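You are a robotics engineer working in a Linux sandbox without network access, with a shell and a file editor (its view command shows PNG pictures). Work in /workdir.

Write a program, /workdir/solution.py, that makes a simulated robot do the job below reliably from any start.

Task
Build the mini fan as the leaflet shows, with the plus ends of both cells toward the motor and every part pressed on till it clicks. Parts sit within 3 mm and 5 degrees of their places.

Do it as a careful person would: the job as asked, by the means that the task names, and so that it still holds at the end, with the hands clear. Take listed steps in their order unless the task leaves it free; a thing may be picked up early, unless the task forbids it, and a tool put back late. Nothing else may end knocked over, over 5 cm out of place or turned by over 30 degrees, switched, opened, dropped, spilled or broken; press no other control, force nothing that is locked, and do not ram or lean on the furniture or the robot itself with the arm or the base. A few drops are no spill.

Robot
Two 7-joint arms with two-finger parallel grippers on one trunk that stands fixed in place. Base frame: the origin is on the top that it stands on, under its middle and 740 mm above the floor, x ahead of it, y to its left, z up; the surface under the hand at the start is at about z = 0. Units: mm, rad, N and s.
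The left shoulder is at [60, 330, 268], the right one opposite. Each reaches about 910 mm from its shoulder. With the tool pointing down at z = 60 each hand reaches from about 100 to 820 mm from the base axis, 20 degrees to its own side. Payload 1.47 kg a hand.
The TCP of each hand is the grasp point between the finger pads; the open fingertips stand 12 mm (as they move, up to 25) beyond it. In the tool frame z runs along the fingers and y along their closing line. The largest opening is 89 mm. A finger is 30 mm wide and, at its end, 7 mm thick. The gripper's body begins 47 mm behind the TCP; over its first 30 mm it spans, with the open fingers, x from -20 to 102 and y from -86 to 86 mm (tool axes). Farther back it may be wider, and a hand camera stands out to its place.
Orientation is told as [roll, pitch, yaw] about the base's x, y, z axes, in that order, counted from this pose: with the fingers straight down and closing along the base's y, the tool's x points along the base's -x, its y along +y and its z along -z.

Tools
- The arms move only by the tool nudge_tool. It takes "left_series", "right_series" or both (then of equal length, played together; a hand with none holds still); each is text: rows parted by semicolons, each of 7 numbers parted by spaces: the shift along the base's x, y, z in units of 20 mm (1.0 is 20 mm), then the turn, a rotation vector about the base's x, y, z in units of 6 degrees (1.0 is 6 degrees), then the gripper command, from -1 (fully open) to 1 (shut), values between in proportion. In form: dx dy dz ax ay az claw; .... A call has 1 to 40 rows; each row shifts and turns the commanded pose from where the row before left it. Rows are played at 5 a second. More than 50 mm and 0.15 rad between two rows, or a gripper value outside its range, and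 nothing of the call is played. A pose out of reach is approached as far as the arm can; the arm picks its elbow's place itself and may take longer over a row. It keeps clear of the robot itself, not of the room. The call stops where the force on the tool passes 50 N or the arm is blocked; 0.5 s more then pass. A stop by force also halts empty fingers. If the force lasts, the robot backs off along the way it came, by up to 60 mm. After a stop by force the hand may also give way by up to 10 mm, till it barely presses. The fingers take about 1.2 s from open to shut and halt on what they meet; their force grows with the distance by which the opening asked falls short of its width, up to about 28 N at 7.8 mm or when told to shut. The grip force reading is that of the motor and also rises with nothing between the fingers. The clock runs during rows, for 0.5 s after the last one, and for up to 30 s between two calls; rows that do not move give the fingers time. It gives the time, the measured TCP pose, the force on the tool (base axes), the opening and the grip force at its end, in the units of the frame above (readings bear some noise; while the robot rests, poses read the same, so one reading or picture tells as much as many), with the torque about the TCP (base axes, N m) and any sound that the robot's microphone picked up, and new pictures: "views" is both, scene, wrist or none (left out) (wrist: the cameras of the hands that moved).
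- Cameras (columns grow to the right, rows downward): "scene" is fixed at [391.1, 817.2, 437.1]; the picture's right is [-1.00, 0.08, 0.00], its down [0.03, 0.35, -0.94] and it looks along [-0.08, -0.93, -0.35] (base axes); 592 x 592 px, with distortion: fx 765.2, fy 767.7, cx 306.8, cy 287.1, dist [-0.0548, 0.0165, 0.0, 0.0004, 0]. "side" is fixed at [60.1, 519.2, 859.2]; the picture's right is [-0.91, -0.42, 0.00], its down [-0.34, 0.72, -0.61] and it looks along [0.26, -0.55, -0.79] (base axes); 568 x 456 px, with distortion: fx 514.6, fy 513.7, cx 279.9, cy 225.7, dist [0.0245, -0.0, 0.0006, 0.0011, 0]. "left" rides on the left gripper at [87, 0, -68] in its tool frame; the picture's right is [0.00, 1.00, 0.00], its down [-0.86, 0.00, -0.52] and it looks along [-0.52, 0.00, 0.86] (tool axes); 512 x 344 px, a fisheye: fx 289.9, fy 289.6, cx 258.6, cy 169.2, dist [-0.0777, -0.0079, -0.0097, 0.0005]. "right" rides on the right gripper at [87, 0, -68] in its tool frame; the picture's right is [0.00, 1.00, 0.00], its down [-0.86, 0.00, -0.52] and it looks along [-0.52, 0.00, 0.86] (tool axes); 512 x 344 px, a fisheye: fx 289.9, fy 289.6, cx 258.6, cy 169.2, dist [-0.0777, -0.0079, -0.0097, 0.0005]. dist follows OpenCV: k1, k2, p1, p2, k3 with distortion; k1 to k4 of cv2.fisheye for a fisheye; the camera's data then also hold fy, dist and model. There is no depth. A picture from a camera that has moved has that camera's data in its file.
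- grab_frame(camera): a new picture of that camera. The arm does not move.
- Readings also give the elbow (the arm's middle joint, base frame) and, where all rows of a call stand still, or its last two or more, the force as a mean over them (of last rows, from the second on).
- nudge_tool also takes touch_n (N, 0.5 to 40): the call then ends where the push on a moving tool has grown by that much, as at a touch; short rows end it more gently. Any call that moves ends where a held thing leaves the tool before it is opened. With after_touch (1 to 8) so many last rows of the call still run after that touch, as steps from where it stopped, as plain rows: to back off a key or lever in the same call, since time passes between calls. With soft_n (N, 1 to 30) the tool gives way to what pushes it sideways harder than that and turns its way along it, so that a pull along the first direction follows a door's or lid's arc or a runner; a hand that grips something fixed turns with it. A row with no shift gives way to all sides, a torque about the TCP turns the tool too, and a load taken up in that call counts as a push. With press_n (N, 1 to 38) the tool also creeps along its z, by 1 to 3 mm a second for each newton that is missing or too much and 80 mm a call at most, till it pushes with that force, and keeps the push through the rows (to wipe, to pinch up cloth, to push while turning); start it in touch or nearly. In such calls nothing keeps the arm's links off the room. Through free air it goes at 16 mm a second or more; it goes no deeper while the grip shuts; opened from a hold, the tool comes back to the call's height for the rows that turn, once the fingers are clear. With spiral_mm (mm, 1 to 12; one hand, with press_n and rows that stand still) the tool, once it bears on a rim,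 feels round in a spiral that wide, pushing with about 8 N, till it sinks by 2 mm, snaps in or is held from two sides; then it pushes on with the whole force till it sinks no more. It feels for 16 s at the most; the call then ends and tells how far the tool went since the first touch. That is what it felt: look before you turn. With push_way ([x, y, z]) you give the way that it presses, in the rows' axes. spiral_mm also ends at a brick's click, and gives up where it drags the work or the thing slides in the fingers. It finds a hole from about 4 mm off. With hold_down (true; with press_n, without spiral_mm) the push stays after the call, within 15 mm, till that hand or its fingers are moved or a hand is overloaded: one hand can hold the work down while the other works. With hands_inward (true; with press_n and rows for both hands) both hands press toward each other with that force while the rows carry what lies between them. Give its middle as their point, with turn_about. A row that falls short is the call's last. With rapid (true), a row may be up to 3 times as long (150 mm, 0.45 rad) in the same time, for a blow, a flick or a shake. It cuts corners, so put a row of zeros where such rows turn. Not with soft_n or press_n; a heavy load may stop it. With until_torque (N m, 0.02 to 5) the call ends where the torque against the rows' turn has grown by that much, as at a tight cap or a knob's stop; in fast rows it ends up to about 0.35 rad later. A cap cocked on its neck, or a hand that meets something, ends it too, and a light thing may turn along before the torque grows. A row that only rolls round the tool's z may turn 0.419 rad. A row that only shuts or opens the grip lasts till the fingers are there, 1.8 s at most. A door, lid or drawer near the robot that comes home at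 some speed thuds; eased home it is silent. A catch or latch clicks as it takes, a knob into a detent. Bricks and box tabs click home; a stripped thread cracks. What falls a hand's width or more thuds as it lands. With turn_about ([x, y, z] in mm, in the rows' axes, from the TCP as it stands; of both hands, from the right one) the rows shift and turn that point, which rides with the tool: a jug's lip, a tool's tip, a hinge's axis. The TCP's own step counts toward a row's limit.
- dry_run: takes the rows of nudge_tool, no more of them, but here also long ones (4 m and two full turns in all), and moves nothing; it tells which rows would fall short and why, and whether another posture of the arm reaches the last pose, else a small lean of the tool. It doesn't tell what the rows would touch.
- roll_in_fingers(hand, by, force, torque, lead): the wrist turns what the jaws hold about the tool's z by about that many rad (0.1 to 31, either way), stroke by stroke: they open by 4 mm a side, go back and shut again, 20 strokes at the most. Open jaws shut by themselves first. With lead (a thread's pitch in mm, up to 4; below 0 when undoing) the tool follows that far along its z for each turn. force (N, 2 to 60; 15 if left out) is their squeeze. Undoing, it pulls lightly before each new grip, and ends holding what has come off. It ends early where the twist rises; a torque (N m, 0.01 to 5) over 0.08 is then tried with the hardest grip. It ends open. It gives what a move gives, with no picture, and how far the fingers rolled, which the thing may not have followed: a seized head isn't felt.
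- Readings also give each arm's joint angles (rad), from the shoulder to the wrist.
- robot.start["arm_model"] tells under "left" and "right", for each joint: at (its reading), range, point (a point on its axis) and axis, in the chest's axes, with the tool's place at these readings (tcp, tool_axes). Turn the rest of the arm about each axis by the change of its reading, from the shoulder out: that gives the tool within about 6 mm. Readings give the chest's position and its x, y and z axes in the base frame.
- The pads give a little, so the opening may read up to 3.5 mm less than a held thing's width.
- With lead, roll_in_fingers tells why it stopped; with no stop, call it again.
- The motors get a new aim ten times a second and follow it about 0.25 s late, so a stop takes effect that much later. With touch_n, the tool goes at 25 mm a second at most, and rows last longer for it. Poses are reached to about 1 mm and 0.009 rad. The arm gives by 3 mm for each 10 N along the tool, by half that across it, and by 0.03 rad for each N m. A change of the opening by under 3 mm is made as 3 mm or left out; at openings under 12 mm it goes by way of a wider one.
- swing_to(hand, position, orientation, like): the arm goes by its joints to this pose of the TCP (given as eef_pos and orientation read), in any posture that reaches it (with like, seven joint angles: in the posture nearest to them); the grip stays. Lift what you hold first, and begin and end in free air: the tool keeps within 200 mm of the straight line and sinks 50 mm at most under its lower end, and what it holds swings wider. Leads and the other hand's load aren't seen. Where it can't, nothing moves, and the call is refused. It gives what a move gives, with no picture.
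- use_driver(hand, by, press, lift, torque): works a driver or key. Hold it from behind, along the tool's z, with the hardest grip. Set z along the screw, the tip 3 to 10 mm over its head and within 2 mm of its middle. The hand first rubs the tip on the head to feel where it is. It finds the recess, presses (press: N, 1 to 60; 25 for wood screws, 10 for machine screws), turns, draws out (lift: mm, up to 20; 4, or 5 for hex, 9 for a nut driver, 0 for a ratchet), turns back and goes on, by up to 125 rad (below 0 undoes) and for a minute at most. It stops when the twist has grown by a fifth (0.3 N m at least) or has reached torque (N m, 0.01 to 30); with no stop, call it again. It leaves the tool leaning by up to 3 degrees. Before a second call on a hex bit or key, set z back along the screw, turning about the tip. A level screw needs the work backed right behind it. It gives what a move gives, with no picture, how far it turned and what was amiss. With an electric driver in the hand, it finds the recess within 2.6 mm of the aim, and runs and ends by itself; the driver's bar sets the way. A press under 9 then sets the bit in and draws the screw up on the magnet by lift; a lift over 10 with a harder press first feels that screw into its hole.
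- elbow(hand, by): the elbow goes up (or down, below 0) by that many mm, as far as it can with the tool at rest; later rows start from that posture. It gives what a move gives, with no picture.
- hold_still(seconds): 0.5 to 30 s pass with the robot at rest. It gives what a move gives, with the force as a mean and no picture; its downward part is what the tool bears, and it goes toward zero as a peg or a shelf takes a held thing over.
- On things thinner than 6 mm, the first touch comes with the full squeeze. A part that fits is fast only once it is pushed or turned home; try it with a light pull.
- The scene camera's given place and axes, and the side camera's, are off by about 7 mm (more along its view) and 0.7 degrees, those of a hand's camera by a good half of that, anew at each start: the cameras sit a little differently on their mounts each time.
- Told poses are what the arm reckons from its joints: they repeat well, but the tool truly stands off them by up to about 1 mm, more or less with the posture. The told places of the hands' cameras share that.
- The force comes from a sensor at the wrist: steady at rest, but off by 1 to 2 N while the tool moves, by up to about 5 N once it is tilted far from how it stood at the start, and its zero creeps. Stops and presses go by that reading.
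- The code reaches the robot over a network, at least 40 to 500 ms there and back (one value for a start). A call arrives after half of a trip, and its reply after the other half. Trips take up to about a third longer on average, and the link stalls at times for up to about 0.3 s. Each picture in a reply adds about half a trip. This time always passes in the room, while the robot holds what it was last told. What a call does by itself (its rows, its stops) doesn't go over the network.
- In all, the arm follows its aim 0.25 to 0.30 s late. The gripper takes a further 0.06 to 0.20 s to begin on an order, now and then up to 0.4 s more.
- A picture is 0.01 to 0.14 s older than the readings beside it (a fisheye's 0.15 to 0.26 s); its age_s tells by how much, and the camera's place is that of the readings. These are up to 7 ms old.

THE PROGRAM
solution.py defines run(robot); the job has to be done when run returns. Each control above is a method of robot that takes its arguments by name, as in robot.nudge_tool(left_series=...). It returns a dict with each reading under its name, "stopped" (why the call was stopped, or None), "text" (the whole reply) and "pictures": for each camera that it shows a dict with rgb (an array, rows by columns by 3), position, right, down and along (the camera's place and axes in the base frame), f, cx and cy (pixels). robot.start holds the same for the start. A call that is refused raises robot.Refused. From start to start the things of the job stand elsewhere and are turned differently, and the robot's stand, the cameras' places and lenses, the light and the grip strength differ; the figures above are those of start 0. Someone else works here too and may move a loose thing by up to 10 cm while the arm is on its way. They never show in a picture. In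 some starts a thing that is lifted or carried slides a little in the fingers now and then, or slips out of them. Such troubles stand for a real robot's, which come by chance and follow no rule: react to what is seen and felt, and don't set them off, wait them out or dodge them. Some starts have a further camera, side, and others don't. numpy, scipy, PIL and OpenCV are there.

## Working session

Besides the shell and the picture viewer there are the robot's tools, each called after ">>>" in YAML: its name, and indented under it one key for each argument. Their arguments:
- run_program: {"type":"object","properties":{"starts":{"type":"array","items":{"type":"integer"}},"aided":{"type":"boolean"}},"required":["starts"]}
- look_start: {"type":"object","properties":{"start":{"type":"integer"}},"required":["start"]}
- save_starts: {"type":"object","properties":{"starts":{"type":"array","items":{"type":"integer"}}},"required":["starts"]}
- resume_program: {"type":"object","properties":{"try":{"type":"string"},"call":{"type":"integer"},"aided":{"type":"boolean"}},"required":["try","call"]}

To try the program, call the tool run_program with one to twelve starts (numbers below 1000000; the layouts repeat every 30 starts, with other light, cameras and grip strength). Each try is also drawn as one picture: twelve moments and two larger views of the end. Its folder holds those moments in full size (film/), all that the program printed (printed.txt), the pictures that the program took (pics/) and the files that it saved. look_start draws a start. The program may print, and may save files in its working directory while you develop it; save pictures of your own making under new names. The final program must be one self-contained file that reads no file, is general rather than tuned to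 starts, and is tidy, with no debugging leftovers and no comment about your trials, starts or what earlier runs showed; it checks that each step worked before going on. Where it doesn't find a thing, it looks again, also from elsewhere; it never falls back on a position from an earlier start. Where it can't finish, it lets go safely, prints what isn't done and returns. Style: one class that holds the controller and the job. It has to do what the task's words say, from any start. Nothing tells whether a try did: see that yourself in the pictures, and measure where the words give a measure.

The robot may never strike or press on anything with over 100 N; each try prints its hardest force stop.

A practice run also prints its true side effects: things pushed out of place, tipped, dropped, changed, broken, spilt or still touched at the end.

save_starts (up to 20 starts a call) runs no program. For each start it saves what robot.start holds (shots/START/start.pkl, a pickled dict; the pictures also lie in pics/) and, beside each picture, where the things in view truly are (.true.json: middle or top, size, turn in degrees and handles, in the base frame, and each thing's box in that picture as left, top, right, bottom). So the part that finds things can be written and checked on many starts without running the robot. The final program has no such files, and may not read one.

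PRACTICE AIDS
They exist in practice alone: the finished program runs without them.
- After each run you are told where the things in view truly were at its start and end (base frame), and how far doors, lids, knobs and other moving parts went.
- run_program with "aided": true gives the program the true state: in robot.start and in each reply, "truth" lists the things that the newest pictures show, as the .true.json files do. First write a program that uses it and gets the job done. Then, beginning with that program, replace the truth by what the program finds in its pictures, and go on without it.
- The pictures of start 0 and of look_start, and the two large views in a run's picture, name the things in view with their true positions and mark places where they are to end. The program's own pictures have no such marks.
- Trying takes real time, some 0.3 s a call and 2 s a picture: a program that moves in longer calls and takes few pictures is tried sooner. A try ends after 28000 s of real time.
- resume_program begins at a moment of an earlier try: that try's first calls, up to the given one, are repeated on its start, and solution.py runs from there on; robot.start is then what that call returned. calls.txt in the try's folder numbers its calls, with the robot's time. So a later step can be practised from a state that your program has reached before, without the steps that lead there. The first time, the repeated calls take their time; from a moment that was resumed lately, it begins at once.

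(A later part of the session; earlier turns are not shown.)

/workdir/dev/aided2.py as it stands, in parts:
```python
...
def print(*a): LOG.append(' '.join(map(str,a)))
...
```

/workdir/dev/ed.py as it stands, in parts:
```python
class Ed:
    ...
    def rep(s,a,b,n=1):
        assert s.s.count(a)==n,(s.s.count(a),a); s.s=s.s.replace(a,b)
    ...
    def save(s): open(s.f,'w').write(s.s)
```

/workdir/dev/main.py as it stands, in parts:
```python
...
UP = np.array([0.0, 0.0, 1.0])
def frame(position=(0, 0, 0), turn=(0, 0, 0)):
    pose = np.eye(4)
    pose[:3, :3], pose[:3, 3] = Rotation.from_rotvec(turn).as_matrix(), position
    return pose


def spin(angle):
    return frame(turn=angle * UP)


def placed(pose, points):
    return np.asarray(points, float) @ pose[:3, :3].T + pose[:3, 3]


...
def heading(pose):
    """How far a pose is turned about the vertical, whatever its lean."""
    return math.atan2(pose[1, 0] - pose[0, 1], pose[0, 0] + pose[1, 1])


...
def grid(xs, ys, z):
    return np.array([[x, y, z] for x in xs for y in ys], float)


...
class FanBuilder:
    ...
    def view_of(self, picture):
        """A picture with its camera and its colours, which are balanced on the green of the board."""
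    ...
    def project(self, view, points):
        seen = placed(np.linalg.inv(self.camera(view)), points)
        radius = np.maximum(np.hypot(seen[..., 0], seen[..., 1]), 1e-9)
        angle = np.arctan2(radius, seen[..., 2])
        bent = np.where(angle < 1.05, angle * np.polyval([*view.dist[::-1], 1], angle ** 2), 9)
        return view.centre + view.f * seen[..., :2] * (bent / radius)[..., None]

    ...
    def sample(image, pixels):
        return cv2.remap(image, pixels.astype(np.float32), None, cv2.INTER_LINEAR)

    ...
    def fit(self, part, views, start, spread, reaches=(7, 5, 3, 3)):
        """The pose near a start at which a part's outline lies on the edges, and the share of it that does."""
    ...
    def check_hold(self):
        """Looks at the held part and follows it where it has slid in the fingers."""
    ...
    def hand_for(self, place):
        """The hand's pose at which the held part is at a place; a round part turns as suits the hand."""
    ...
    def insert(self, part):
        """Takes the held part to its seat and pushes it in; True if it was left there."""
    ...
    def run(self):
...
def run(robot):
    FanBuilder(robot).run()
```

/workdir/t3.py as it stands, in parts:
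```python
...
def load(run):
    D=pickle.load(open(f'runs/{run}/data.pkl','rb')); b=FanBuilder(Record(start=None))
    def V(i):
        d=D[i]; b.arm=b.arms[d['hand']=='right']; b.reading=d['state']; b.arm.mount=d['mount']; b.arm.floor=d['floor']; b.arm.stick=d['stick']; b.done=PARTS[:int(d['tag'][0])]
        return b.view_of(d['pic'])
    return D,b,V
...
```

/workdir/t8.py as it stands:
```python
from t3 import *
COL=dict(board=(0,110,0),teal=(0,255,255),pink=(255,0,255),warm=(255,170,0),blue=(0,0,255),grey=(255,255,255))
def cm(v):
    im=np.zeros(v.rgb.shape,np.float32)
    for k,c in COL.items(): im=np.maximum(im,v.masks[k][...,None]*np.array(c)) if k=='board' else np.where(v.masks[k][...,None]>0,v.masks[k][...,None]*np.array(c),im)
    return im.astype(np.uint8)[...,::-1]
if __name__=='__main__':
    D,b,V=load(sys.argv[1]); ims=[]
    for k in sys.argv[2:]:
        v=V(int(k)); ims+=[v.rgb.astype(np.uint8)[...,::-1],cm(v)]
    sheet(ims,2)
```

View /workdir/m1.png

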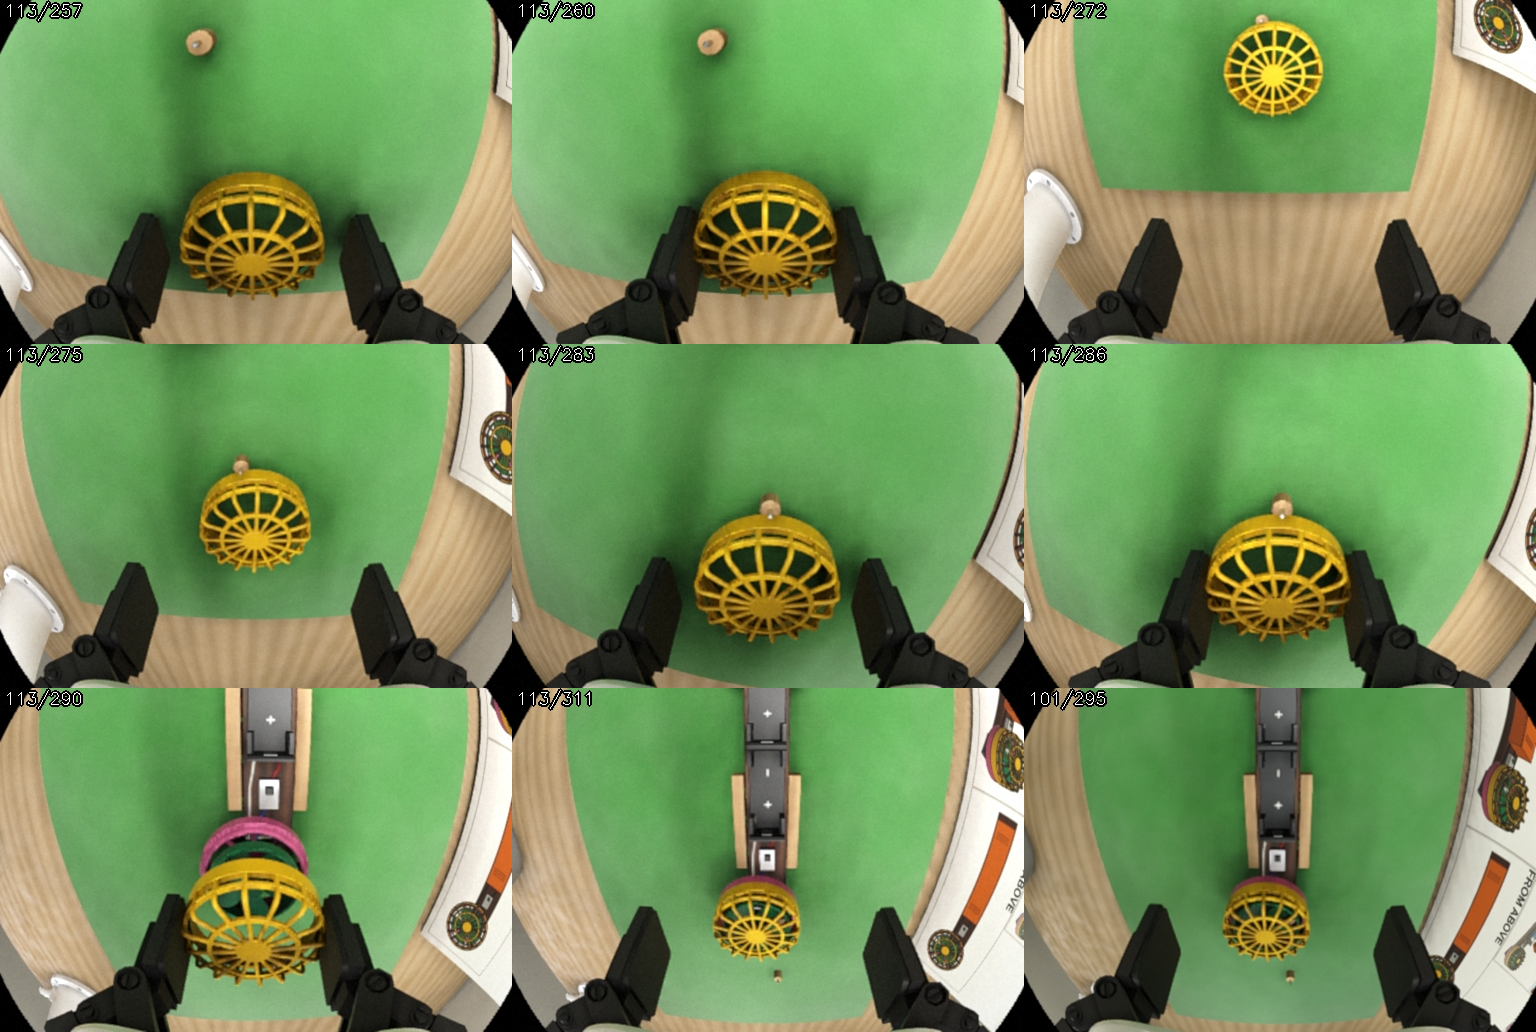

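```bash
cd /workdir && cat dev/t8.py | head -40; cat dev/x_twist.py; cat dev/mk.sh; cat dev/ed.py; cat runs/037_start113/pics/290_right.json | head -c 900; echo; cat dev/wrap.py | head -90
```

```text
# practice only: puts the dish on twisted, then stops
import zlib
def TEST(b):
    rng = np.random.default_rng(zlib.crc32(np.array(b.robot.start['left_joint angles']).tobytes()))
    ch = b.check_hold; n = [0]; build = b.build_in
    def check():
        ch()
        if b.held.part is DISH and not n[0]:
            n[0] = 1; a = math.radians(rng.choice([-12, -9, -7, -4, 0, 4, 7, 9, 12])); print('TWIST', round(math.degrees(a))); L('TWIST', round(math.degrees(a)))
            b.held.pose = b.held.pose @ spin(a); b.held.look = b.held.look @ spin(a)
    b.check_hold = check
    def short(part):
        if part is PROPELLER: raise RuntimeError('end of test')
        build(part)
    b.build_in = short
    b.run()
#!/bin/sh
cd /workdir; cat dev/main.py dev/wrap.py "$@" > solution.py; python -m py_compile solution.py && wc -l solution.py
class Ed:
    def __init__(s,f='/workdir/dev/main.py'): s.f=f; s.s=open(f).read()
    def rep(s,a,b,n=1):
        assert s.s.count(a)==n,(s.s.count(a),a); s.s=s.s.replace(a,b)
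    def between(s,a,b,new):
        i=s.s.index(a); j=s.s.index(b,i); s.s=s.s[:i]+new+s.s[j:]
    def save(s): open(s.f,'w').write(s.s)
{"position": [351.5, 50.5, 171.9], "right": [0.9999, 0.0002, 0.0122], "down": [-0.0063, -0.8479, 0.5302], "along": [0.0105, -0.5302, -0.8478], "f": 289.9, "cx": 258.6, "cy": 169.2, "fy": 289.6, "dist": [-0.0777, -0.0079, -0.0097, 0.0005], "model": "fisheye", "age_s": 0.176}


# ======== development harness (not part of the final program) ========
import pickle, traceback, sys, time
_LOG = open('log.txt', 'w'); _PICS = []; _B = []
def L(*a):
    t = _B[0].reading.get('time_s') if _B else ''
    print(t, *a, file=_LOG, flush=True)
def _fmt(x):
    if isinstance(x, np.ndarray) and x.shape == (4, 4):
        return 'P(%.1f,%.1f,%.1f|%.1f,%.1f,%.1f)' % (*x[:3, 3], *Rotation.from_matrix(x[:3, :3]).as_euler('xyz', degrees=True))
    if isinstance(x, np.ndarray): return str(x.round(2).tolist()) if x.size < 30 else 'arr'
    if isinstance(x, (float, np.floating)): return '%.2f' % x
    if isinstance(x, Record): return (getattr(x, 'name', '') + ('~%d' % x.width if hasattr(x, 'upright') else '')) or ('blob' + str(x.xy.round().tolist()) + '%.0fx%.0f' % (x.length, x.breadth) if hasattr(x, 'xy') else 'view')
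    if isinstance(x, (list, tuple)): return '[' + ','.join(map(_fmt, x[:6])) + ']'
    return str(x)
class _Proxy:
    def __init__(s, r): s.r = r; s.start = r.start; s.Refused = r.Refused
    def __getattr__(s, n):
        def f(**k):
            try: rep = getattr(s.r, n)(**k)
            except s.r.Refused as e: L('REFUSED', n, str(e)[:300]); raise
            for l in rep['text'].split('\n'):
                if l.startswith('heard') or 'stopped' in l or 'out of reach' in l or 'fall short' in l: L('   !!', n, l[:260])
            if n == 'swing_to': L('   swing', k['hand'], _B[0].reading[k['hand'] + '_joint angles'], '->', rep[k['hand'] + '_joint angles'], rep[k['hand'] + '_eef_pos'])
            if n == 'grab_frame':
                b = _B[0]; tag = '%d_%s' % (len(b.done), sys._getframe(3).f_code.co_name)
                _PICS.append(dict(tag=tag, hand=k['camera'], pic=rep['pictures'][k['camera']], truth=rep.get('truth'), mount=b.arm.mount.copy(), floor=b.arm.floor, stick=b.arm.stick,
                                  state={a: v for a, v in b.reading.items() if a not in ('pictures', 'truth')}))
                nm = PARTS[min(len(b.done), 6)].name.split()[-1]
                L('   pic', len(_PICS) - 1, tag, [(t['centre'], t['yaw'], t['tilt'], t['foot_top_z'][0]) for t in rep.get('truth') or [] if nm in t['name']])
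            if n == 'nudge_tool' and sys._getframe(4).f_code.co_name == 'push':
                fr = sys._getframe(4).f_locals; h = _B[0].arm.name
                off = np.array(rep[h + '_eef_pos']) - fr['home'][:3, 3]; F = np.array(rep[h + '_contact_force']) - fr['idle']
                _STEPS.append('%.1f:%.0f' % (off[2], F[2]) + ('(%.1f,%.1f|%.0f,%.0f|%.2f,%.2f)' % (*off[:2], *F[:2], *rep[h + '_ft_torque'][:2]) if np.linalg.norm(F) > 1.5 else ''))
            return rep
        return f
_STEPS = []
def _trace(name, extra=None):
    g = getattr(FanBuilder, name)
    def f(self, *a, **k):
        r = g(self, *a, **k)
        if (name != 'fit' or sys._getframe(1).f_code.co_name not in ('<genexpr>', 'match')) and (name != 'land' or not r):
            L(name, ' '.join(map(_fmt, a)) if name != 'adjust' else len(a[0]), '=>', _fmt(r), extra(self) if extra else '')
        return r
    setattr(FanBuilder, name, f)
def _steps(s):
    t = ' '.join(_STEPS); _STEPS.clear(); return t
for _n in ('sight_stick', 'sight', 'locate', 'fit', 'insert', 'set_down', 'press', 'build_in', 'sits', 'match', 'hollow', 'turn_over', 'land'): _trace(_n)
_trace('push', _steps)
_trace('adjust', lambda s: _fmt(s.arm.stick) + ' ' + str(np.r_[s.arm.mount[:3], np.degrees(s.arm.mount[3:])].round(2).tolist()))
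_trace('feel_board', lambda s: '%.2f' % s.arm.floor)
for _n in ('pick', 'check_hold'): _trace(_n, lambda s: _fmt(s.held.pose) + ' ' + _fmt(s.pose) + ' w%.1f %s' % (s.read('opening'), s.held.grasp.plain) if s.held else 'EMPTY')
_push = FanBuilder.push; _N = {}
def _limited(self, part, *a, **k):
    _N[part.name] = _N.get(part.name, 0) + 1
    if _N[part.name] > 18 or self.attempt > 7: raise RuntimeError('practice limit')
    return _push(self, part, *a, **k)
FanBuilder.push = _limited
def run(robot):
    b = FanBuilder(_Proxy(robot)); _B.append(b)
    try: TEST(b) if 'TEST' in globals() else b.run()
    except Exception: L(traceback.format_exc()); print('CRASH', traceback.format_exc()[-600:])
    finally:
        L('END done', len(b.done)); pickle.dump(_PICS, open('data.pkl', 'wb'))cat: dev/t8.py: No such file or directory
```

```bash
cd /workdir && cat > dev/spk.py <<'EOF'
import sys, glob, json, os, cv2, numpy as np, math
sys.path.insert(0,'dev')
from main import *
class Rob: start={}
b=FanBuilder(Rob())
def view(f):
    j=json.load(open(f[:-4]+'.json')); j['rgb']=cv2.imread(f)[...,::-1].copy()
    b.reading={'right_eef_pos':[0,0,0],'right_orientation':[0,0,0]}; b.arm=b.arms[1]
    return b.view_of(j), j
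for d in sorted(glob.glob('runs/03[67]_start*')):
    fs=sorted(glob.glob(d+'/pics/*_right.png'))
    f=fs[-2]; v,j=view(f)
    hand=v.told@np.linalg.inv(np.array([[0,.857,.516,-87],[1,0,0,0],[0,.516,-.857,68],[0,0,0,1.]]))
    start=frame(hand[:3,3]-[0,0,20+2.5-0],-math.pi/2*UP)
    pose,share=b.fit(CAGE,[v],start,(6,6,6,.04,.04,.1),(24,16,10,7,5,3,3))
    res=[]
    for r,top in ((14,22),(11,22),(16,22),(14,21)):
        angle=np.linspace(0,math.tau,128,endpoint=False)
        hub=frame(placed(pose,top*UP),-math.pi/2*UP)
        offs=grid(np.arange(-3,3.1,.5),np.arange(-3,3.1,.5),0)
        circles=offs[:,None]+r*np.c_[np.cos(angle),np.sin(angle),0*angle]
        s=b.sample(v.rgb[...,0],b.project(v,placed(hub,circles)))
        F=np.abs(np.fft.rfft(s,axis=1))[:,8:30].max(0)
        w=s@np.exp(16j*angle); k=np.abs(w).argmax()
        res.append('n%d %5.1f a%3.0f @%4.1f,%4.1f'%(F.argmax()+8,math.degrees(np.angle(w[k]))/16,abs(w[k])/64,*offs[k,:2]))
    print(d[-3:],os.path.basename(f),'%.2f'%share,' | '.join(res))
EOF
python dev/spk.py
```

```text
100 279_right.png 0.77 n16   0.4 a 47 @ 0.5, 0.0 | n16   0.2 a 47 @ 0.0, 0.0 | n16   0.3 a 42 @ 0.5, 0.0 | n16   0.3 a 47 @ 1.5, 0.0
101 273_right.png 0.72 n16  -0.6 a 40 @ 0.0, 0.0 | n16  -0.2 a 40 @ 0.0, 0.0 | n16  -0.2 a 33 @ 0.5, 0.0 | n16  -0.5 a 39 @ 1.0, 0.0
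102 262_right.png 0.73 n16   0.2 a 45 @ 0.0, 0.0 | n16   0.1 a 47 @ 0.0, 0.0 | n16   0.3 a 44 @ 0.5, 0.0 | n16   0.3 a 43 @ 1.5, 0.0
103 265_right.png 0.72 n16  -0.1 a 48 @-0.5, 0.0 | n16  -0.0 a 43 @ 0.0, 0.0 | n16  -0.0 a 40 @ 0.5, 0.0 | n16  -0.0 a 47 @ 1.0, 0.0
104 264_right.png 0.72 n16   0.5 a 53 @ 0.0, 0.0 | n16   0.5 a 50 @-0.5, 0.0 | n16   0.7 a 40 @ 0.5, 0.0 | n16   0.5 a 53 @ 1.0, 0.0
105 272_right.png 0.78 n15   1.6 a 32 @ 0.0, 0.5 | n16   0.9 a 37 @ 0.0, 0.0 | n16   1.0 a 30 @ 0.5, 0.0 | n15   1.6 a 31 @ 1.5, 0.5
106 274_right.png 0.73 n16  -0.2 a 43 @ 0.0, 0.0 | n16   0.0 a 42 @ 0.0, 0.0 | n16   0.2 a 38 @ 0.5, 0.0 | n15  -0.0 a 41 @ 1.5, 0.0
107 268_right.png 0.72 n16  -0.2 a 40 @ 0.0, 0.0 | n16  -0.1 a 34 @ 0.0, 0.0 | n16   0.2 a 37 @ 0.5, 0.0 | n16  -0.0 a 40 @ 1.5, 0.0
108 279_right.png 0.71 n16  -0.3 a 51 @-0.5, 0.0 | n16  -0.3 a 54 @-0.5, 0.0 | n16  -0.0 a 42 @ 0.0, 0.0 | n16  -0.3 a 51 @ 0.5, 0.0
109 268_right.png 0.70 n16  -0.1 a 49 @ 0.0, 0.0 | n16   0.1 a 51 @-0.5, 0.0 | n16   0.0 a 49 @ 0.0, 0.0 | n16  -0.2 a 50 @ 1.0, 0.0
110 296_right.png 0.75 n16   0.6 a 53 @ 0.0, 0.0 | n16   0.4 a 56 @ 0.0, 0.0 | n16   0.5 a 49 @ 0.5, 0.0 | n16   0.5 a 52 @ 1.0, 0.0
111 278_right.png 0.75 n16  -0.6 a 40 @ 0.0, 0.0 | n16  -0.3 a 38 @ 0.0, 0.0 | n16   0.1 a 39 @ 0.5, 0.0 | n16  -0.4 a 39 @ 1.5, 0.0
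112 291_right.png 0.69 n16   0.6 a 54 @ 0.0, 0.0 | n16   0.6 a 46 @-0.5, 0.0 | n16   0.4 a 43 @ 0.5, 0.0 | n16   0.6 a 55 @ 1.0, 0.0
113 290_right.png 0.75 n16   4.8 a 44 @ 0.0, 0.0 | n16   5.2 a 39 @ 0.0, 0.0 | n16   5.1 a 39 @ 0.5, 0.0 | n16   4.8 a 44 @ 1.5, 0.0
114 271_right.png 0.71 n16  -0.2 a 36 @ 0.0, 0.0 | n16  -0.3 a 34 @ 0.0, 0.0 | n16  -0.1 a 33 @ 0.5, 0.0 | n16  -0.2 a 35 @ 1.0, 0.0
115 313_right.png 0.71 n16  -0.8 a 48 @ 0.0, 0.0 | n16  -1.1 a 40 @ 0.0, 0.0 | n16  -0.8 a 40 @ 0.5, 0.0 | n16  -0.8 a 47 @ 1.0, 0.0
116 268_right.png 0.72 n16  -0.6 a 48 @-0.5, 0.0 | n16  -0.7 a 42 @-0.5, 0.0 | n16  -0.4 a 40 @ 0.0, 0.0 | n16  -0.6 a 47 @ 1.0, 0.0
117 290_right.png 0.71 n15   0.4 a 37 @-0.5,-0.5 | n16   1.5 a 33 @-0.5, 0.0 | n16   1.6 a 32 @ 0.5, 0.0 | n15   0.5 a 36 @ 1.0,-0.5
118 301_right.png 0.71 n16  -1.1 a 40 @ 0.5, 0.5 | n16  -2.1 a 43 @ 0.0, 0.0 | n16  -1.5 a 36 @ 0.5, 0.0 | n16  -1.2 a 40 @ 1.5, 0.5
119 270_right.png 0.72 n16  -1.2 a 39 @ 0.0, 0.0 | n16  -1.2 a 38 @ 0.0, 0.0 | n16  -1.2 a 36 @ 0.0, 0.0 | n16  -1.2 a 39 @ 1.0, 0.0
120 265_right.png 0.72 n16  -0.0 a 47 @-0.5, 0.0 | n16  -0.1 a 40 @-0.5, 0.0 | n16   0.2 a 34 @ 0.0, 0.0 | n16  -0.0 a 45 @ 1.0, 0.0
121 269_right.png 0.74 n16  -0.3 a 42 @ 0.0, 0.0 | n16   0.0 a 43 @ 0.0, 0.0 | n16   0.1 a 43 @ 0.5, 0.0 | n16  -0.8 a 41 @ 1.0,-0.5
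122 275_right.png 0.73 n16   1.3 a 46 @ 0.0, 0.5 | n16   0.3 a 55 @ 0.0, 0.0 | n16   0.2 a 47 @ 0.5, 0.0 | n16   1.2 a 45 @ 1.5, 0.5
123 275_right.png 0.73 n15   0.4 a 42 @ 0.5, 0.5 | n16   0.0 a 41 @ 0.0, 0.0 | n16  -0.2 a 42 @ 0.0, 0.0 | n15   0.6 a 41 @ 1.5, 0.5
```

```bash
cd /workdir && cp dev/main.py dev/main_v036.py && python - <<'EOF'
import sys; sys.path.insert(0,'dev')
from ed import Ed
e=Ed()
e.rep('''        """Looks at the held part and follows it where it has slid in the fingers."""
''','''        """Looks at the held part and follows it where it has slid in the fingers; gives the view."""
''')
e.rep('''            held.pose, held.look = look @ np.linalg.inv(held.look) @ held.pose, look
''','''            held.pose, held.look = look @ np.linalg.inv(held.look) @ held.pose, look
        return view

    def spoke_twist(self, view):
        """How far the spokes of the held cage are turned from the stick's axes."""
        hub = frame(placed(view.hand @ self.held.look, CAGE.top * UP), heading(self.arm.stick) * UP)
        angle, play = np.linspace(0, math.tau, 8 * SPOKES, endpoint=False), np.linspace(-2, 2, 9)
        circles = grid(play, play, 0)[:, None] + 12 * np.c_[np.cos(angle), np.sin(angle), 0 * angle]
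        waves = self.sample(view.rgb[..., 0], self.project(view, placed(hub, circles))) @ np.exp(1j * SPOKES * angle)
        return np.angle(max(waves, key=abs)) / SPOKES
''')
e.rep('''                self.check_hold()
                home = self.hand_for(place)
''','''                view = self.check_hold()
                if part is CAGE:
                    place = place @ spin(-self.spoke_twist(view))
                home = self.hand_for(place)
''')
e.rep('''BOARD_THICKNESS = 25
''','''SPOKES = 16  # of the cage
BOARD_THICKNESS = 25
''')
e.save()
EOF
awk 'length>120' dev/main.py
cat > dev/x_cage.py <<'EOF'

# practice only: takes the cage with a turned hand, then stops
import zlib
def TEST(b):
    rng = np.random.default_rng(zlib.crc32(np.array(b.robot.start['left_joint angles']).tobytes()))
    gr, st, build = b.grasps, b.spoke_twist, b.build_in
    def grasps(part, pose):
        options = gr(part, pose)
        if part is CAGE:
            a = math.radians(rng.choice([-33, -11, -8, 6, 9, 11, 14, 31])); print('TWIST', round(math.degrees(a)))
            turn = frame(pose[:3, 3], a * UP) @ frame(-pose[:3, 3])
            for o in options: o.hand = turn @ o.hand
        return options
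    def twist(view):
        t = st(view); print('seen %.1f' % math.degrees(t)); return t
    def short(part):
        if part.free == 0: raise RuntimeError('end of test')
        build(part)
    b.grasps, b.spoke_twist, b.build_in = grasps, twist, short
    b.run()
EOF
sh dev/mk.sh dev/x_cage.py
```

```text
1159 solution.py
```

>>> run_program:
  starts: [94,95,96,97,98,99]
  aided: true

```text
start 94: the program ran to its end; ended at 319 s after 261 calls; force stops 0; side effects: none; picture: runs/038_start94/film.png
truly, at the start (base frame, mm): fan motor middle [230.0, -195.0, 42.0], turned -90.0 degrees; guard dish middle [235.0, -270.0, 31.0], turned -90.0 degrees; fan propeller middle [320.0, -190.0, 41.0], turned -90.0 degrees; guard cage middle [335.0, -270.0, 36.0], turned -90.0 degrees; blue cell middle [215.0, 180.0, 32.0], turned -90.0 degrees; blue cell middle [265.0, 180.0, 32.0], turned -90.0 degrees; battery cover middle [370.0, 180.0, 35.0], turned -90.0 degrees; mini fan leaflet middle [568.0, -94.0, 133.0], turned -87.0 degrees; fan stick middle [308.0, -5.0, 38.0], turned -90.0 degrees; mini fan board middle [300.0, -25.0, 21.0], turned -90.0 degrees
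truly, at the end (base frame, mm): fan motor middle [302.0, -87.0, 45.0], turned -89.0 degrees; guard dish middle [302.0, -87.0, 47.0], turned -90.0 degrees; fan propeller middle [302.0, -87.0, 61.0], turned -90.0 degrees; guard cage middle [302.0, -87.0, 60.0], turned -91.0 degrees; blue cell middle [215.0, 180.0, 32.0], turned -90.0 degrees; blue cell middle [265.0, 180.0, 32.0], turned -90.0 degrees; battery cover middle [370.0, 180.0, 35.0], turned -90.0 degrees
TWIST 11
seen -10.5
Stopped: end of test. Not fitted: first cell, second cell, cover

start 95: the program ran to its end; ended at 303 s after 259 calls; force stops 0; side effects: none; picture: runs/038_start95/film.png
truly, at the start (base frame, mm): fan motor middle [280.0, -195.0, 42.0], turned -90.0 degrees; guard dish middle [285.0, -270.0, 31.0], turned -90.0 degrees; fan propeller middle [370.0, -190.0, 41.0], turned -90.0 degrees; guard cage middle [385.0, -270.0, 36.0], turned -90.0 degrees; blue cell middle [265.0, 180.0, 32.0], turned -90.0 degrees; blue cell middle [315.0, 180.0, 32.0], turned -90.0 degrees; battery cover middle [420.0, 180.0, 35.0], turned -90.0 degrees; fan stick middle [357.0, -5.0, 38.0], turned -90.0 degrees; mini fan leaflet middle [626.0, -18.0, 133.0], turned -90.0 degrees; mini fan board middle [350.0, -25.0, 21.0], turned -90.0 degrees
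truly, at the end (base frame, mm): fan motor middle [352.0, -87.0, 45.0], turned -90.0 degrees; guard dish middle [352.0, -87.0, 47.0], turned -90.0 degrees; fan propeller middle [352.0, -87.0, 61.0], turned -90.0 degrees; guard cage middle [352.0, -87.0, 60.0], turned -68.0 degrees; blue cell middle [265.0, 180.0, 32.0], turned -90.0 degrees; blue cell middle [315.0, 180.0, 32.0], turned -90.0 degrees; battery cover middle [420.0, 180.0, 35.0], turned -90.0 degrees
TWIST -11
seen -10.9
Stopped: end of test. Not fitted: first cell, second cell, cover

start 96: the program ran to its end; ended at 387 s after 256 calls; force stops 0; side effects: none; picture: runs/038_start96/film.png
truly, at the start (base frame, mm): fan motor middle [280.0, -145.0, 42.0], turned -90.0 degrees; guard dish middle [285.0, -220.0, 31.0], turned -90.0 degrees; fan propeller middle [370.0, -140.0, 41.0], turned -90.0 degrees; guard cage middle [385.0, -220.0, 36.0], turned -90.0 degrees; blue cell middle [265.0, 230.0, 32.0], turned -90.0 degrees; blue cell middle [315.0, 230.0, 32.0], turned -90.0 degrees; battery cover middle [420.0, 230.0, 35.0], turned -90.0 degrees; fan stick middle [357.0, 45.0, 38.0], turned -90.0 degrees; mini fan board middle [350.0, 25.0, 21.0], turned -90.0 degrees; mini fan leaflet middle [615.0, 11.0, 133.0], turned -92.0 degrees
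truly, at the end (base frame, mm): fan motor middle [352.0, -36.0, 45.0], turned -90.0 degrees; guard dish middle [352.0, -36.0, 47.0], turned -90.0 degrees; fan propeller middle [352.0, -36.0, 61.0], turned -90.0 degrees; guard cage middle [352.0, -36.0, 60.0], turned -67.0 degrees; blue cell middle [265.0, 230.0, 32.0], turned -90.0 degrees; blue cell middle [315.0, 230.0, 32.0], turned -90.0 degrees; battery cover middle [420.0, 230.0, 35.0], turned -90.0 degrees
TWIST -33
seen 10.9
Stopped: end of test. Not fitted: first cell, second cell, cover

start 97: the program ran to its end; ended at 381 s after 278 calls; force stops 0; side effects: none; picture: runs/038_start97/film.png
truly, at the start (base frame, mm): fan motor middle [280.0, -145.0, 42.0], turned -90.0 degrees; guard dish middle [285.0, -220.0, 31.0], turned -90.0 degrees; fan propeller middle [370.0, -140.0, 41.0], turned -90.0 degrees; guard cage middle [385.0, -220.0, 36.0], turned -90.0 degrees; blue cell middle [265.0, 230.0, 32.0], turned -90.0 degrees; blue cell middle [315.0, 230.0, 32.0], turned -90.0 degrees; battery cover middle [420.0, 230.0, 35.0], turned -90.0 degrees; fan stick middle [357.0, 45.0, 38.0], turned -90.0 degrees; mini fan board middle [350.0, 25.0, 21.0], turned -90.0 degrees; mini fan leaflet middle [631.0, 54.0, 133.0], turned -88.0 degrees
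truly, at the end (base frame, mm): fan motor middle [352.0, -36.0, 45.0], turned -90.0 degrees; guard dish middle [352.0, -36.0, 47.0], turned -90.0 degrees; fan propeller middle [352.0, -36.0, 61.0], turned -90.0 degrees; guard cage middle [352.0, -36.0, 60.0], turned -68.0 degrees; blue cell middle [265.0, 230.0, 32.0], turned -90.0 degrees; blue cell middle [315.0, 230.0, 32.0], turned -90.0 degrees; battery cover middle [420.0, 230.0, 35.0], turned -90.0 degrees
TWIST -33
seen 11.0
Stopped: end of test. Not fitted: first cell, second cell, cover

start 98: the program ran to its end; ended at 385 s after 259 calls; force stops 0; side effects: none; picture: runs/038_start98/film.png
truly, at the start (base frame, mm): fan motor middle [230.0, -95.0, 42.0], turned -90.0 degrees; guard dish middle [235.0, -170.0, 31.0], turned -90.0 degrees; fan propeller middle [320.0, -90.0, 41.0], turned -90.0 degrees; guard cage middle [335.0, -170.0, 36.0], turned -90.0 degrees; blue cell middle [215.0, 280.0, 32.0], turned -90.0 degrees; blue cell middle [265.0, 280.0, 32.0], turned -90.0 degrees; battery cover middle [370.0, 280.0, 35.0], turned -90.0 degrees; mini fan leaflet middle [581.0, 119.0, 133.0], turned -90.0 degrees; fan stick middle [307.0, 95.0, 38.0], turned -90.0 degrees; mini fan board middle [300.0, 75.0, 21.0], turned -90.0 degrees
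truly, at the end (base frame, mm): fan motor middle [302.0, 14.0, 45.0], turned -90.0 degrees; guard dish middle [302.0, 14.0, 47.0], turned -91.0 degrees; fan propeller middle [302.0, 14.0, 61.0], turned -89.0 degrees; guard cage middle [302.0, 14.0, 60.0], turned -67.0 degrees; blue cell middle [215.0, 280.0, 32.0], turned -90.0 degrees; blue cell middle [265.0, 280.0, 32.0], turned -90.0 degrees; battery cover middle [370.0, 280.0, 35.0], turned -90.0 degrees
TWIST -33
seen 10.4
Stopped: end of test. Not fitted: first cell, second cell, cover

start 99: the program ran to its end; ended at 314 s after 255 calls; force stops 0; side effects: none; picture: runs/038_start99/film.png
truly, at the start (base frame, mm): fan motor middle [280.0, -145.0, 42.0], turned -90.0 degrees; guard dish middle [285.0, -220.0, 31.0], turned -90.0 degrees; fan propeller middle [370.0, -140.0, 41.0], turned -90.0 degrees; guard cage middle [385.0, -220.0, 36.0], turned -90.0 degrees; blue cell middle [265.0, 230.0, 32.0], turned -90.0 degrees; blue cell middle [315.0, 230.0, 32.0], turned -90.0 degrees; battery cover middle [420.0, 230.0, 35.0], turned -90.0 degrees; fan stick middle [357.0, 45.0, 38.0], turned -90.0 degrees; mini fan board middle [350.0, 25.0, 21.0], turned -90.0 degrees; mini fan leaflet middle [628.0, 94.0, 133.0], turned -91.0 degrees
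truly, at the end (base frame, mm): fan motor middle [352.0, -36.0, 45.0], turned -90.0 degrees; guard dish middle [352.0, -36.0, 47.0], turned -90.0 degrees; fan propeller middle [352.0, -36.0, 61.0], turned -90.0 degrees; guard cage middle [352.0, -36.0, 60.0], turned -91.0 degrees; blue cell middle [265.0, 230.0, 32.0], turned -90.0 degrees; blue cell middle [315.0, 230.0, 32.0], turned -90.0 degrees; battery cover middle [420.0, 230.0, 35.0], turned -90.0 degrees
TWIST 6
seen -5.5
Stopped: end of test. Not fitted: first cell, second cell, cover
```

```bash
cd /workdir && cp dev/main.py solution.py && md5sum solution.py && grep -A1 -E "start(112|115|117|118|120|123)" seq37.txt | cut -c1-1500
```

```text
fd4c134b499f530cb1db0b7a65fe28f1  solution.py
runs/037_start112 68
  92r:434,78,140 96r:360,145,140 100r:290,78,140 103r:330,78,184 108r:281,-113,213 111r:283,-59,169 119r:281,-59,135 123r:281,-59,135 127r:354,49,169 160r:362,100,198 165r:288,-186,213 168r:286,-134,168 174r:286,-134,117 177r:286,-134,117 181r:353,48,164 193r:353,47,140 211r:361,100,199 215r:374,-108,212 219r:371,-54,169 226r:370,-55,127 230r:370,-55,128 234r:353,50,166 254r:362,102,198 259r:387,-185,214 262r:387,-135,167 272r:184,-61,368 275r:440,-172,213 278r:440,-122,169 284r:437,-121,116 287r:437,-121,116 291r:353,50,169 315r:362,102,198 322l:182,60,368 328l:358,-22,198 332l:315,210,213 335l:312,152,169 343l:313,145,121 346l:312,146,121 350l:359,-34,156 377l:356,-21,198 397l:359,-22,198 402l:291,205,213 405l:272,148,168 412l:262,145,121 415l:263,145,122 419l:358,21,156 449l:359,9,198 468l:358,8,198 473l:420,172,213 476l:418,148,168 483l:418,144,123 486l:417,144,124 490l:359,-7,159 525l:358,-7,198
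--
runs/037_start115 74
  87r:432,-20,140 91r:360,46,140 94r:289,-19,140 98r:328,-20,183 103r:292,-208,213 106r:281,-156,168 112r:279,-157,135 115r:279,-157,135 120r:353,-49,170 153r:360,4,198 158r:291,-284,213 161r:295,-231,168 167r:183,-59,367 170r:290,-195,213 173r:271,-141,169 181r:187,-176,116 184r:187,-176,117 198r:184,-60,368 201r:312,-154,213 205r:314,-100,168 210r:311,-102,116 213r:312,-102,116 218r:354,-48,163 232r:354,-48,138 249r:362,4,198 253r:372,-206,213 256r:371,-152,168 262r:370,-152,128 265r:370,-152,128 270r:352,-48,166 293r:361,4,198 297r:386,-282,213 300r:386,-232,168 306r:384,-232,116 309r:384,-232,117 313r:352,-48,169 334r:360,4,198 342l:184,59,368 347l:362,-124,198 351l:316,108,213 355l:316,49,168 362l:317,42,122 365l:316,41,122 369l:362,-137,156 398l:361,-125,199 420l:362,-124,198 424l:317,105,213 429l:184,58,368 432l:266,105,214 435l:267,49,167 441l:265,42,122 444l:266,41,121 448l:360,-80,156 471l:362,-93,197 475l:421,69,213 478l:422,45,168 483l:421,41,124 486l:421,41,124 491l:360,-108,158 525l:362,-109,198
--
runs/037_start117 68
  87r:432,78,140 91r:362,146,140 95r:289,79,140 98r:329,79,183 103r:281,-114,212 106r:283,-58,168 114r:280,-57,134 118r:280,-58,135 122r:353,50,170 150r:361,102,197 155r:288,-188,213 158r:286,-132,168 164r:286,-133,117 167r:286,-133,117 172r:353,51,163 183r:353,51,136 199r:362,103,197 204r:374,-110,214 207r:372,-53,167 213r:371,-54,128 217r:371,-54,128 221r:352,52,166 244r:360,103,198 248r:388,-186,212 251r:386,-134,168 258r:386,-133,116 261r:386,-134,117 269r:184,-60,368 272r:386,-186,213 275r:385,-134,168 283r:385,-134,116 286r:386,-134,116 290r:352,52,169 311r:361,103,197 319l:182,60,368 324l:358,-22,198 329l:290,206,213 332l:273,148,169 339l:261,144,123 342l:262,144,123 347l:358,-35,158 370l:358,-22,198 374l:314,208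,214 377l:313,151,169 385l:312,143,121 388l:312,143,122 392l:359,20,156 418l:359,9,198 422l:421,170,214 425l:417,148,168 431l:416,144,124 434l:417,144,124 438l:359,-6,160 469l:358,-6,198
runs/037_start118 71
  88r:432,128,140 92r:362,194,140 96r:289,128,140 99r:330,128,183 104r:280,-61,213 107r:281,-8,167 113r:282,-9,135 117r:282,-8,135 121r:354,98,170 154r:361,151,198 159r:286,-135,212 162r:285,-83,168 169r:284,-83,116 172r:284,-84,117 177r:352,100,163 189r:342,98,140 210r:360,152,198 215r:373,-56,212 218r:371,-6,168 224r:370,-4,128 227r:370,-4,129 231r:354,99,167 255r:361,152,198 259r:386,-134,213 263r:386,-84,167 268r:384,-84,116 271r:384,-84,116 280r:183,-60,368 283r:380,-86,213 286r:376,-37,168 294r:377,-53,136 297r:377,-53,136 301r:354,99,174 324r:361,152,198 331l:184,61,368 337l:363,28,199 341l:295,269,213 344l:291,198,170 350l:267,194,122 353l:267,194,122 358l:362,14,157 381l:363,29,199 385l:295,264,214 390l:184,61,367 394l:316,262,214 397l:318,203,169 404l:317,196,122 407l:317,196,122 411l:362,73,157 436l:362,58,199 457l:362,59,199 462l:422,223,214 465l:422,200,170 472l:423,196,124 475l:422,195,124 479l:362,44,159 507l:363,45,199
--
runs/037_start120 67
  91r:382,80,140 95r:311,147,140 99r:239,80,140 102r:279,80,183 107r:247,-101,213 110r:231,-57,168 116r:228,-57,135 120r:228,-57,135 124r:302,51,170 152r:311,103,198 156r:284,-171,213 159r:259,-118,168 165r:234,-134,117 169r:234,-134,117 173r:302,50,163 183r:301,50,138 202r:311,103,198 206r:324,-107,212 209r:320,-53,169 217r:320,-52,129 220r:320,-52,129 225r:302,51,167 244r:312,104,198 249r:338,-185,213 252r:336,-132,168 257r:334,-133,117 260r:334,-133,117 265r:302,51,168 285r:311,104,197 293l:184,58,368 298l:311,-25,197 302l:293,205,212 306l:275,146,167 313l:266,142,120 316l:265,142,120 321l:311,-37,155 347l:312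,-24,197 367l:313,-24,198 371l:292,202,212 377l:184,59,368 380l:290,191,212 383l:262,121,167 389l:215,142,121 392l:215,142,121 397l:311,17,156 423l:311,6,197 442l:312,6,196 446l:373,168,212 449l:371,146,167 456l:371,142,124 459l:371,142,124 464l:311,-9,159 499l:312,-9,196
--
runs/037_start123 68
  89r:432,178,139 93r:359,244,139 97r:288,178,139 100r:327,178,182 105r:280,-14,212 108r:279,42,167 115r:281,41,134 118r:281,41,134 123r:351,150,169 155r:360,201,197 160r:285,-89,212 163r:285,-33,167 169r:284,-33,116 172r:283,-33,116 177r:351,151,161 190r:350,150,137 209r:360,202,196 214r:372,-8,212 217r:371,46,167 223r:369,46,127 227r:370,46,127 231r:351,150,166 255r:359,202,198 259r:387,-87,212 262r:385,-36,168 268r:385,-34,116 271r:385,-34,116 275r:352,151,168 299r:359,202,197 306l:183,61,368 312l:359,81,198 316l:283,319,213 319l:294,255,168 326l:264,247,122 329l:264,247,122 333l:358,68,156 359l:358,80,198 379l:360,81,199 384l:284,320,213 389l:183,61,368 392l:315,313,213 395l:314,253,168 401l:314,246,122 404l:314,246,122 408l:359,123,157 434l:359,112,199 454l:360,112,198 458l:422,274,213 461l:420,251,168 467l:419,246,124 471l:419,246,124 475l:360,96,160 485l:359,96,159 512l:360,97,198
```

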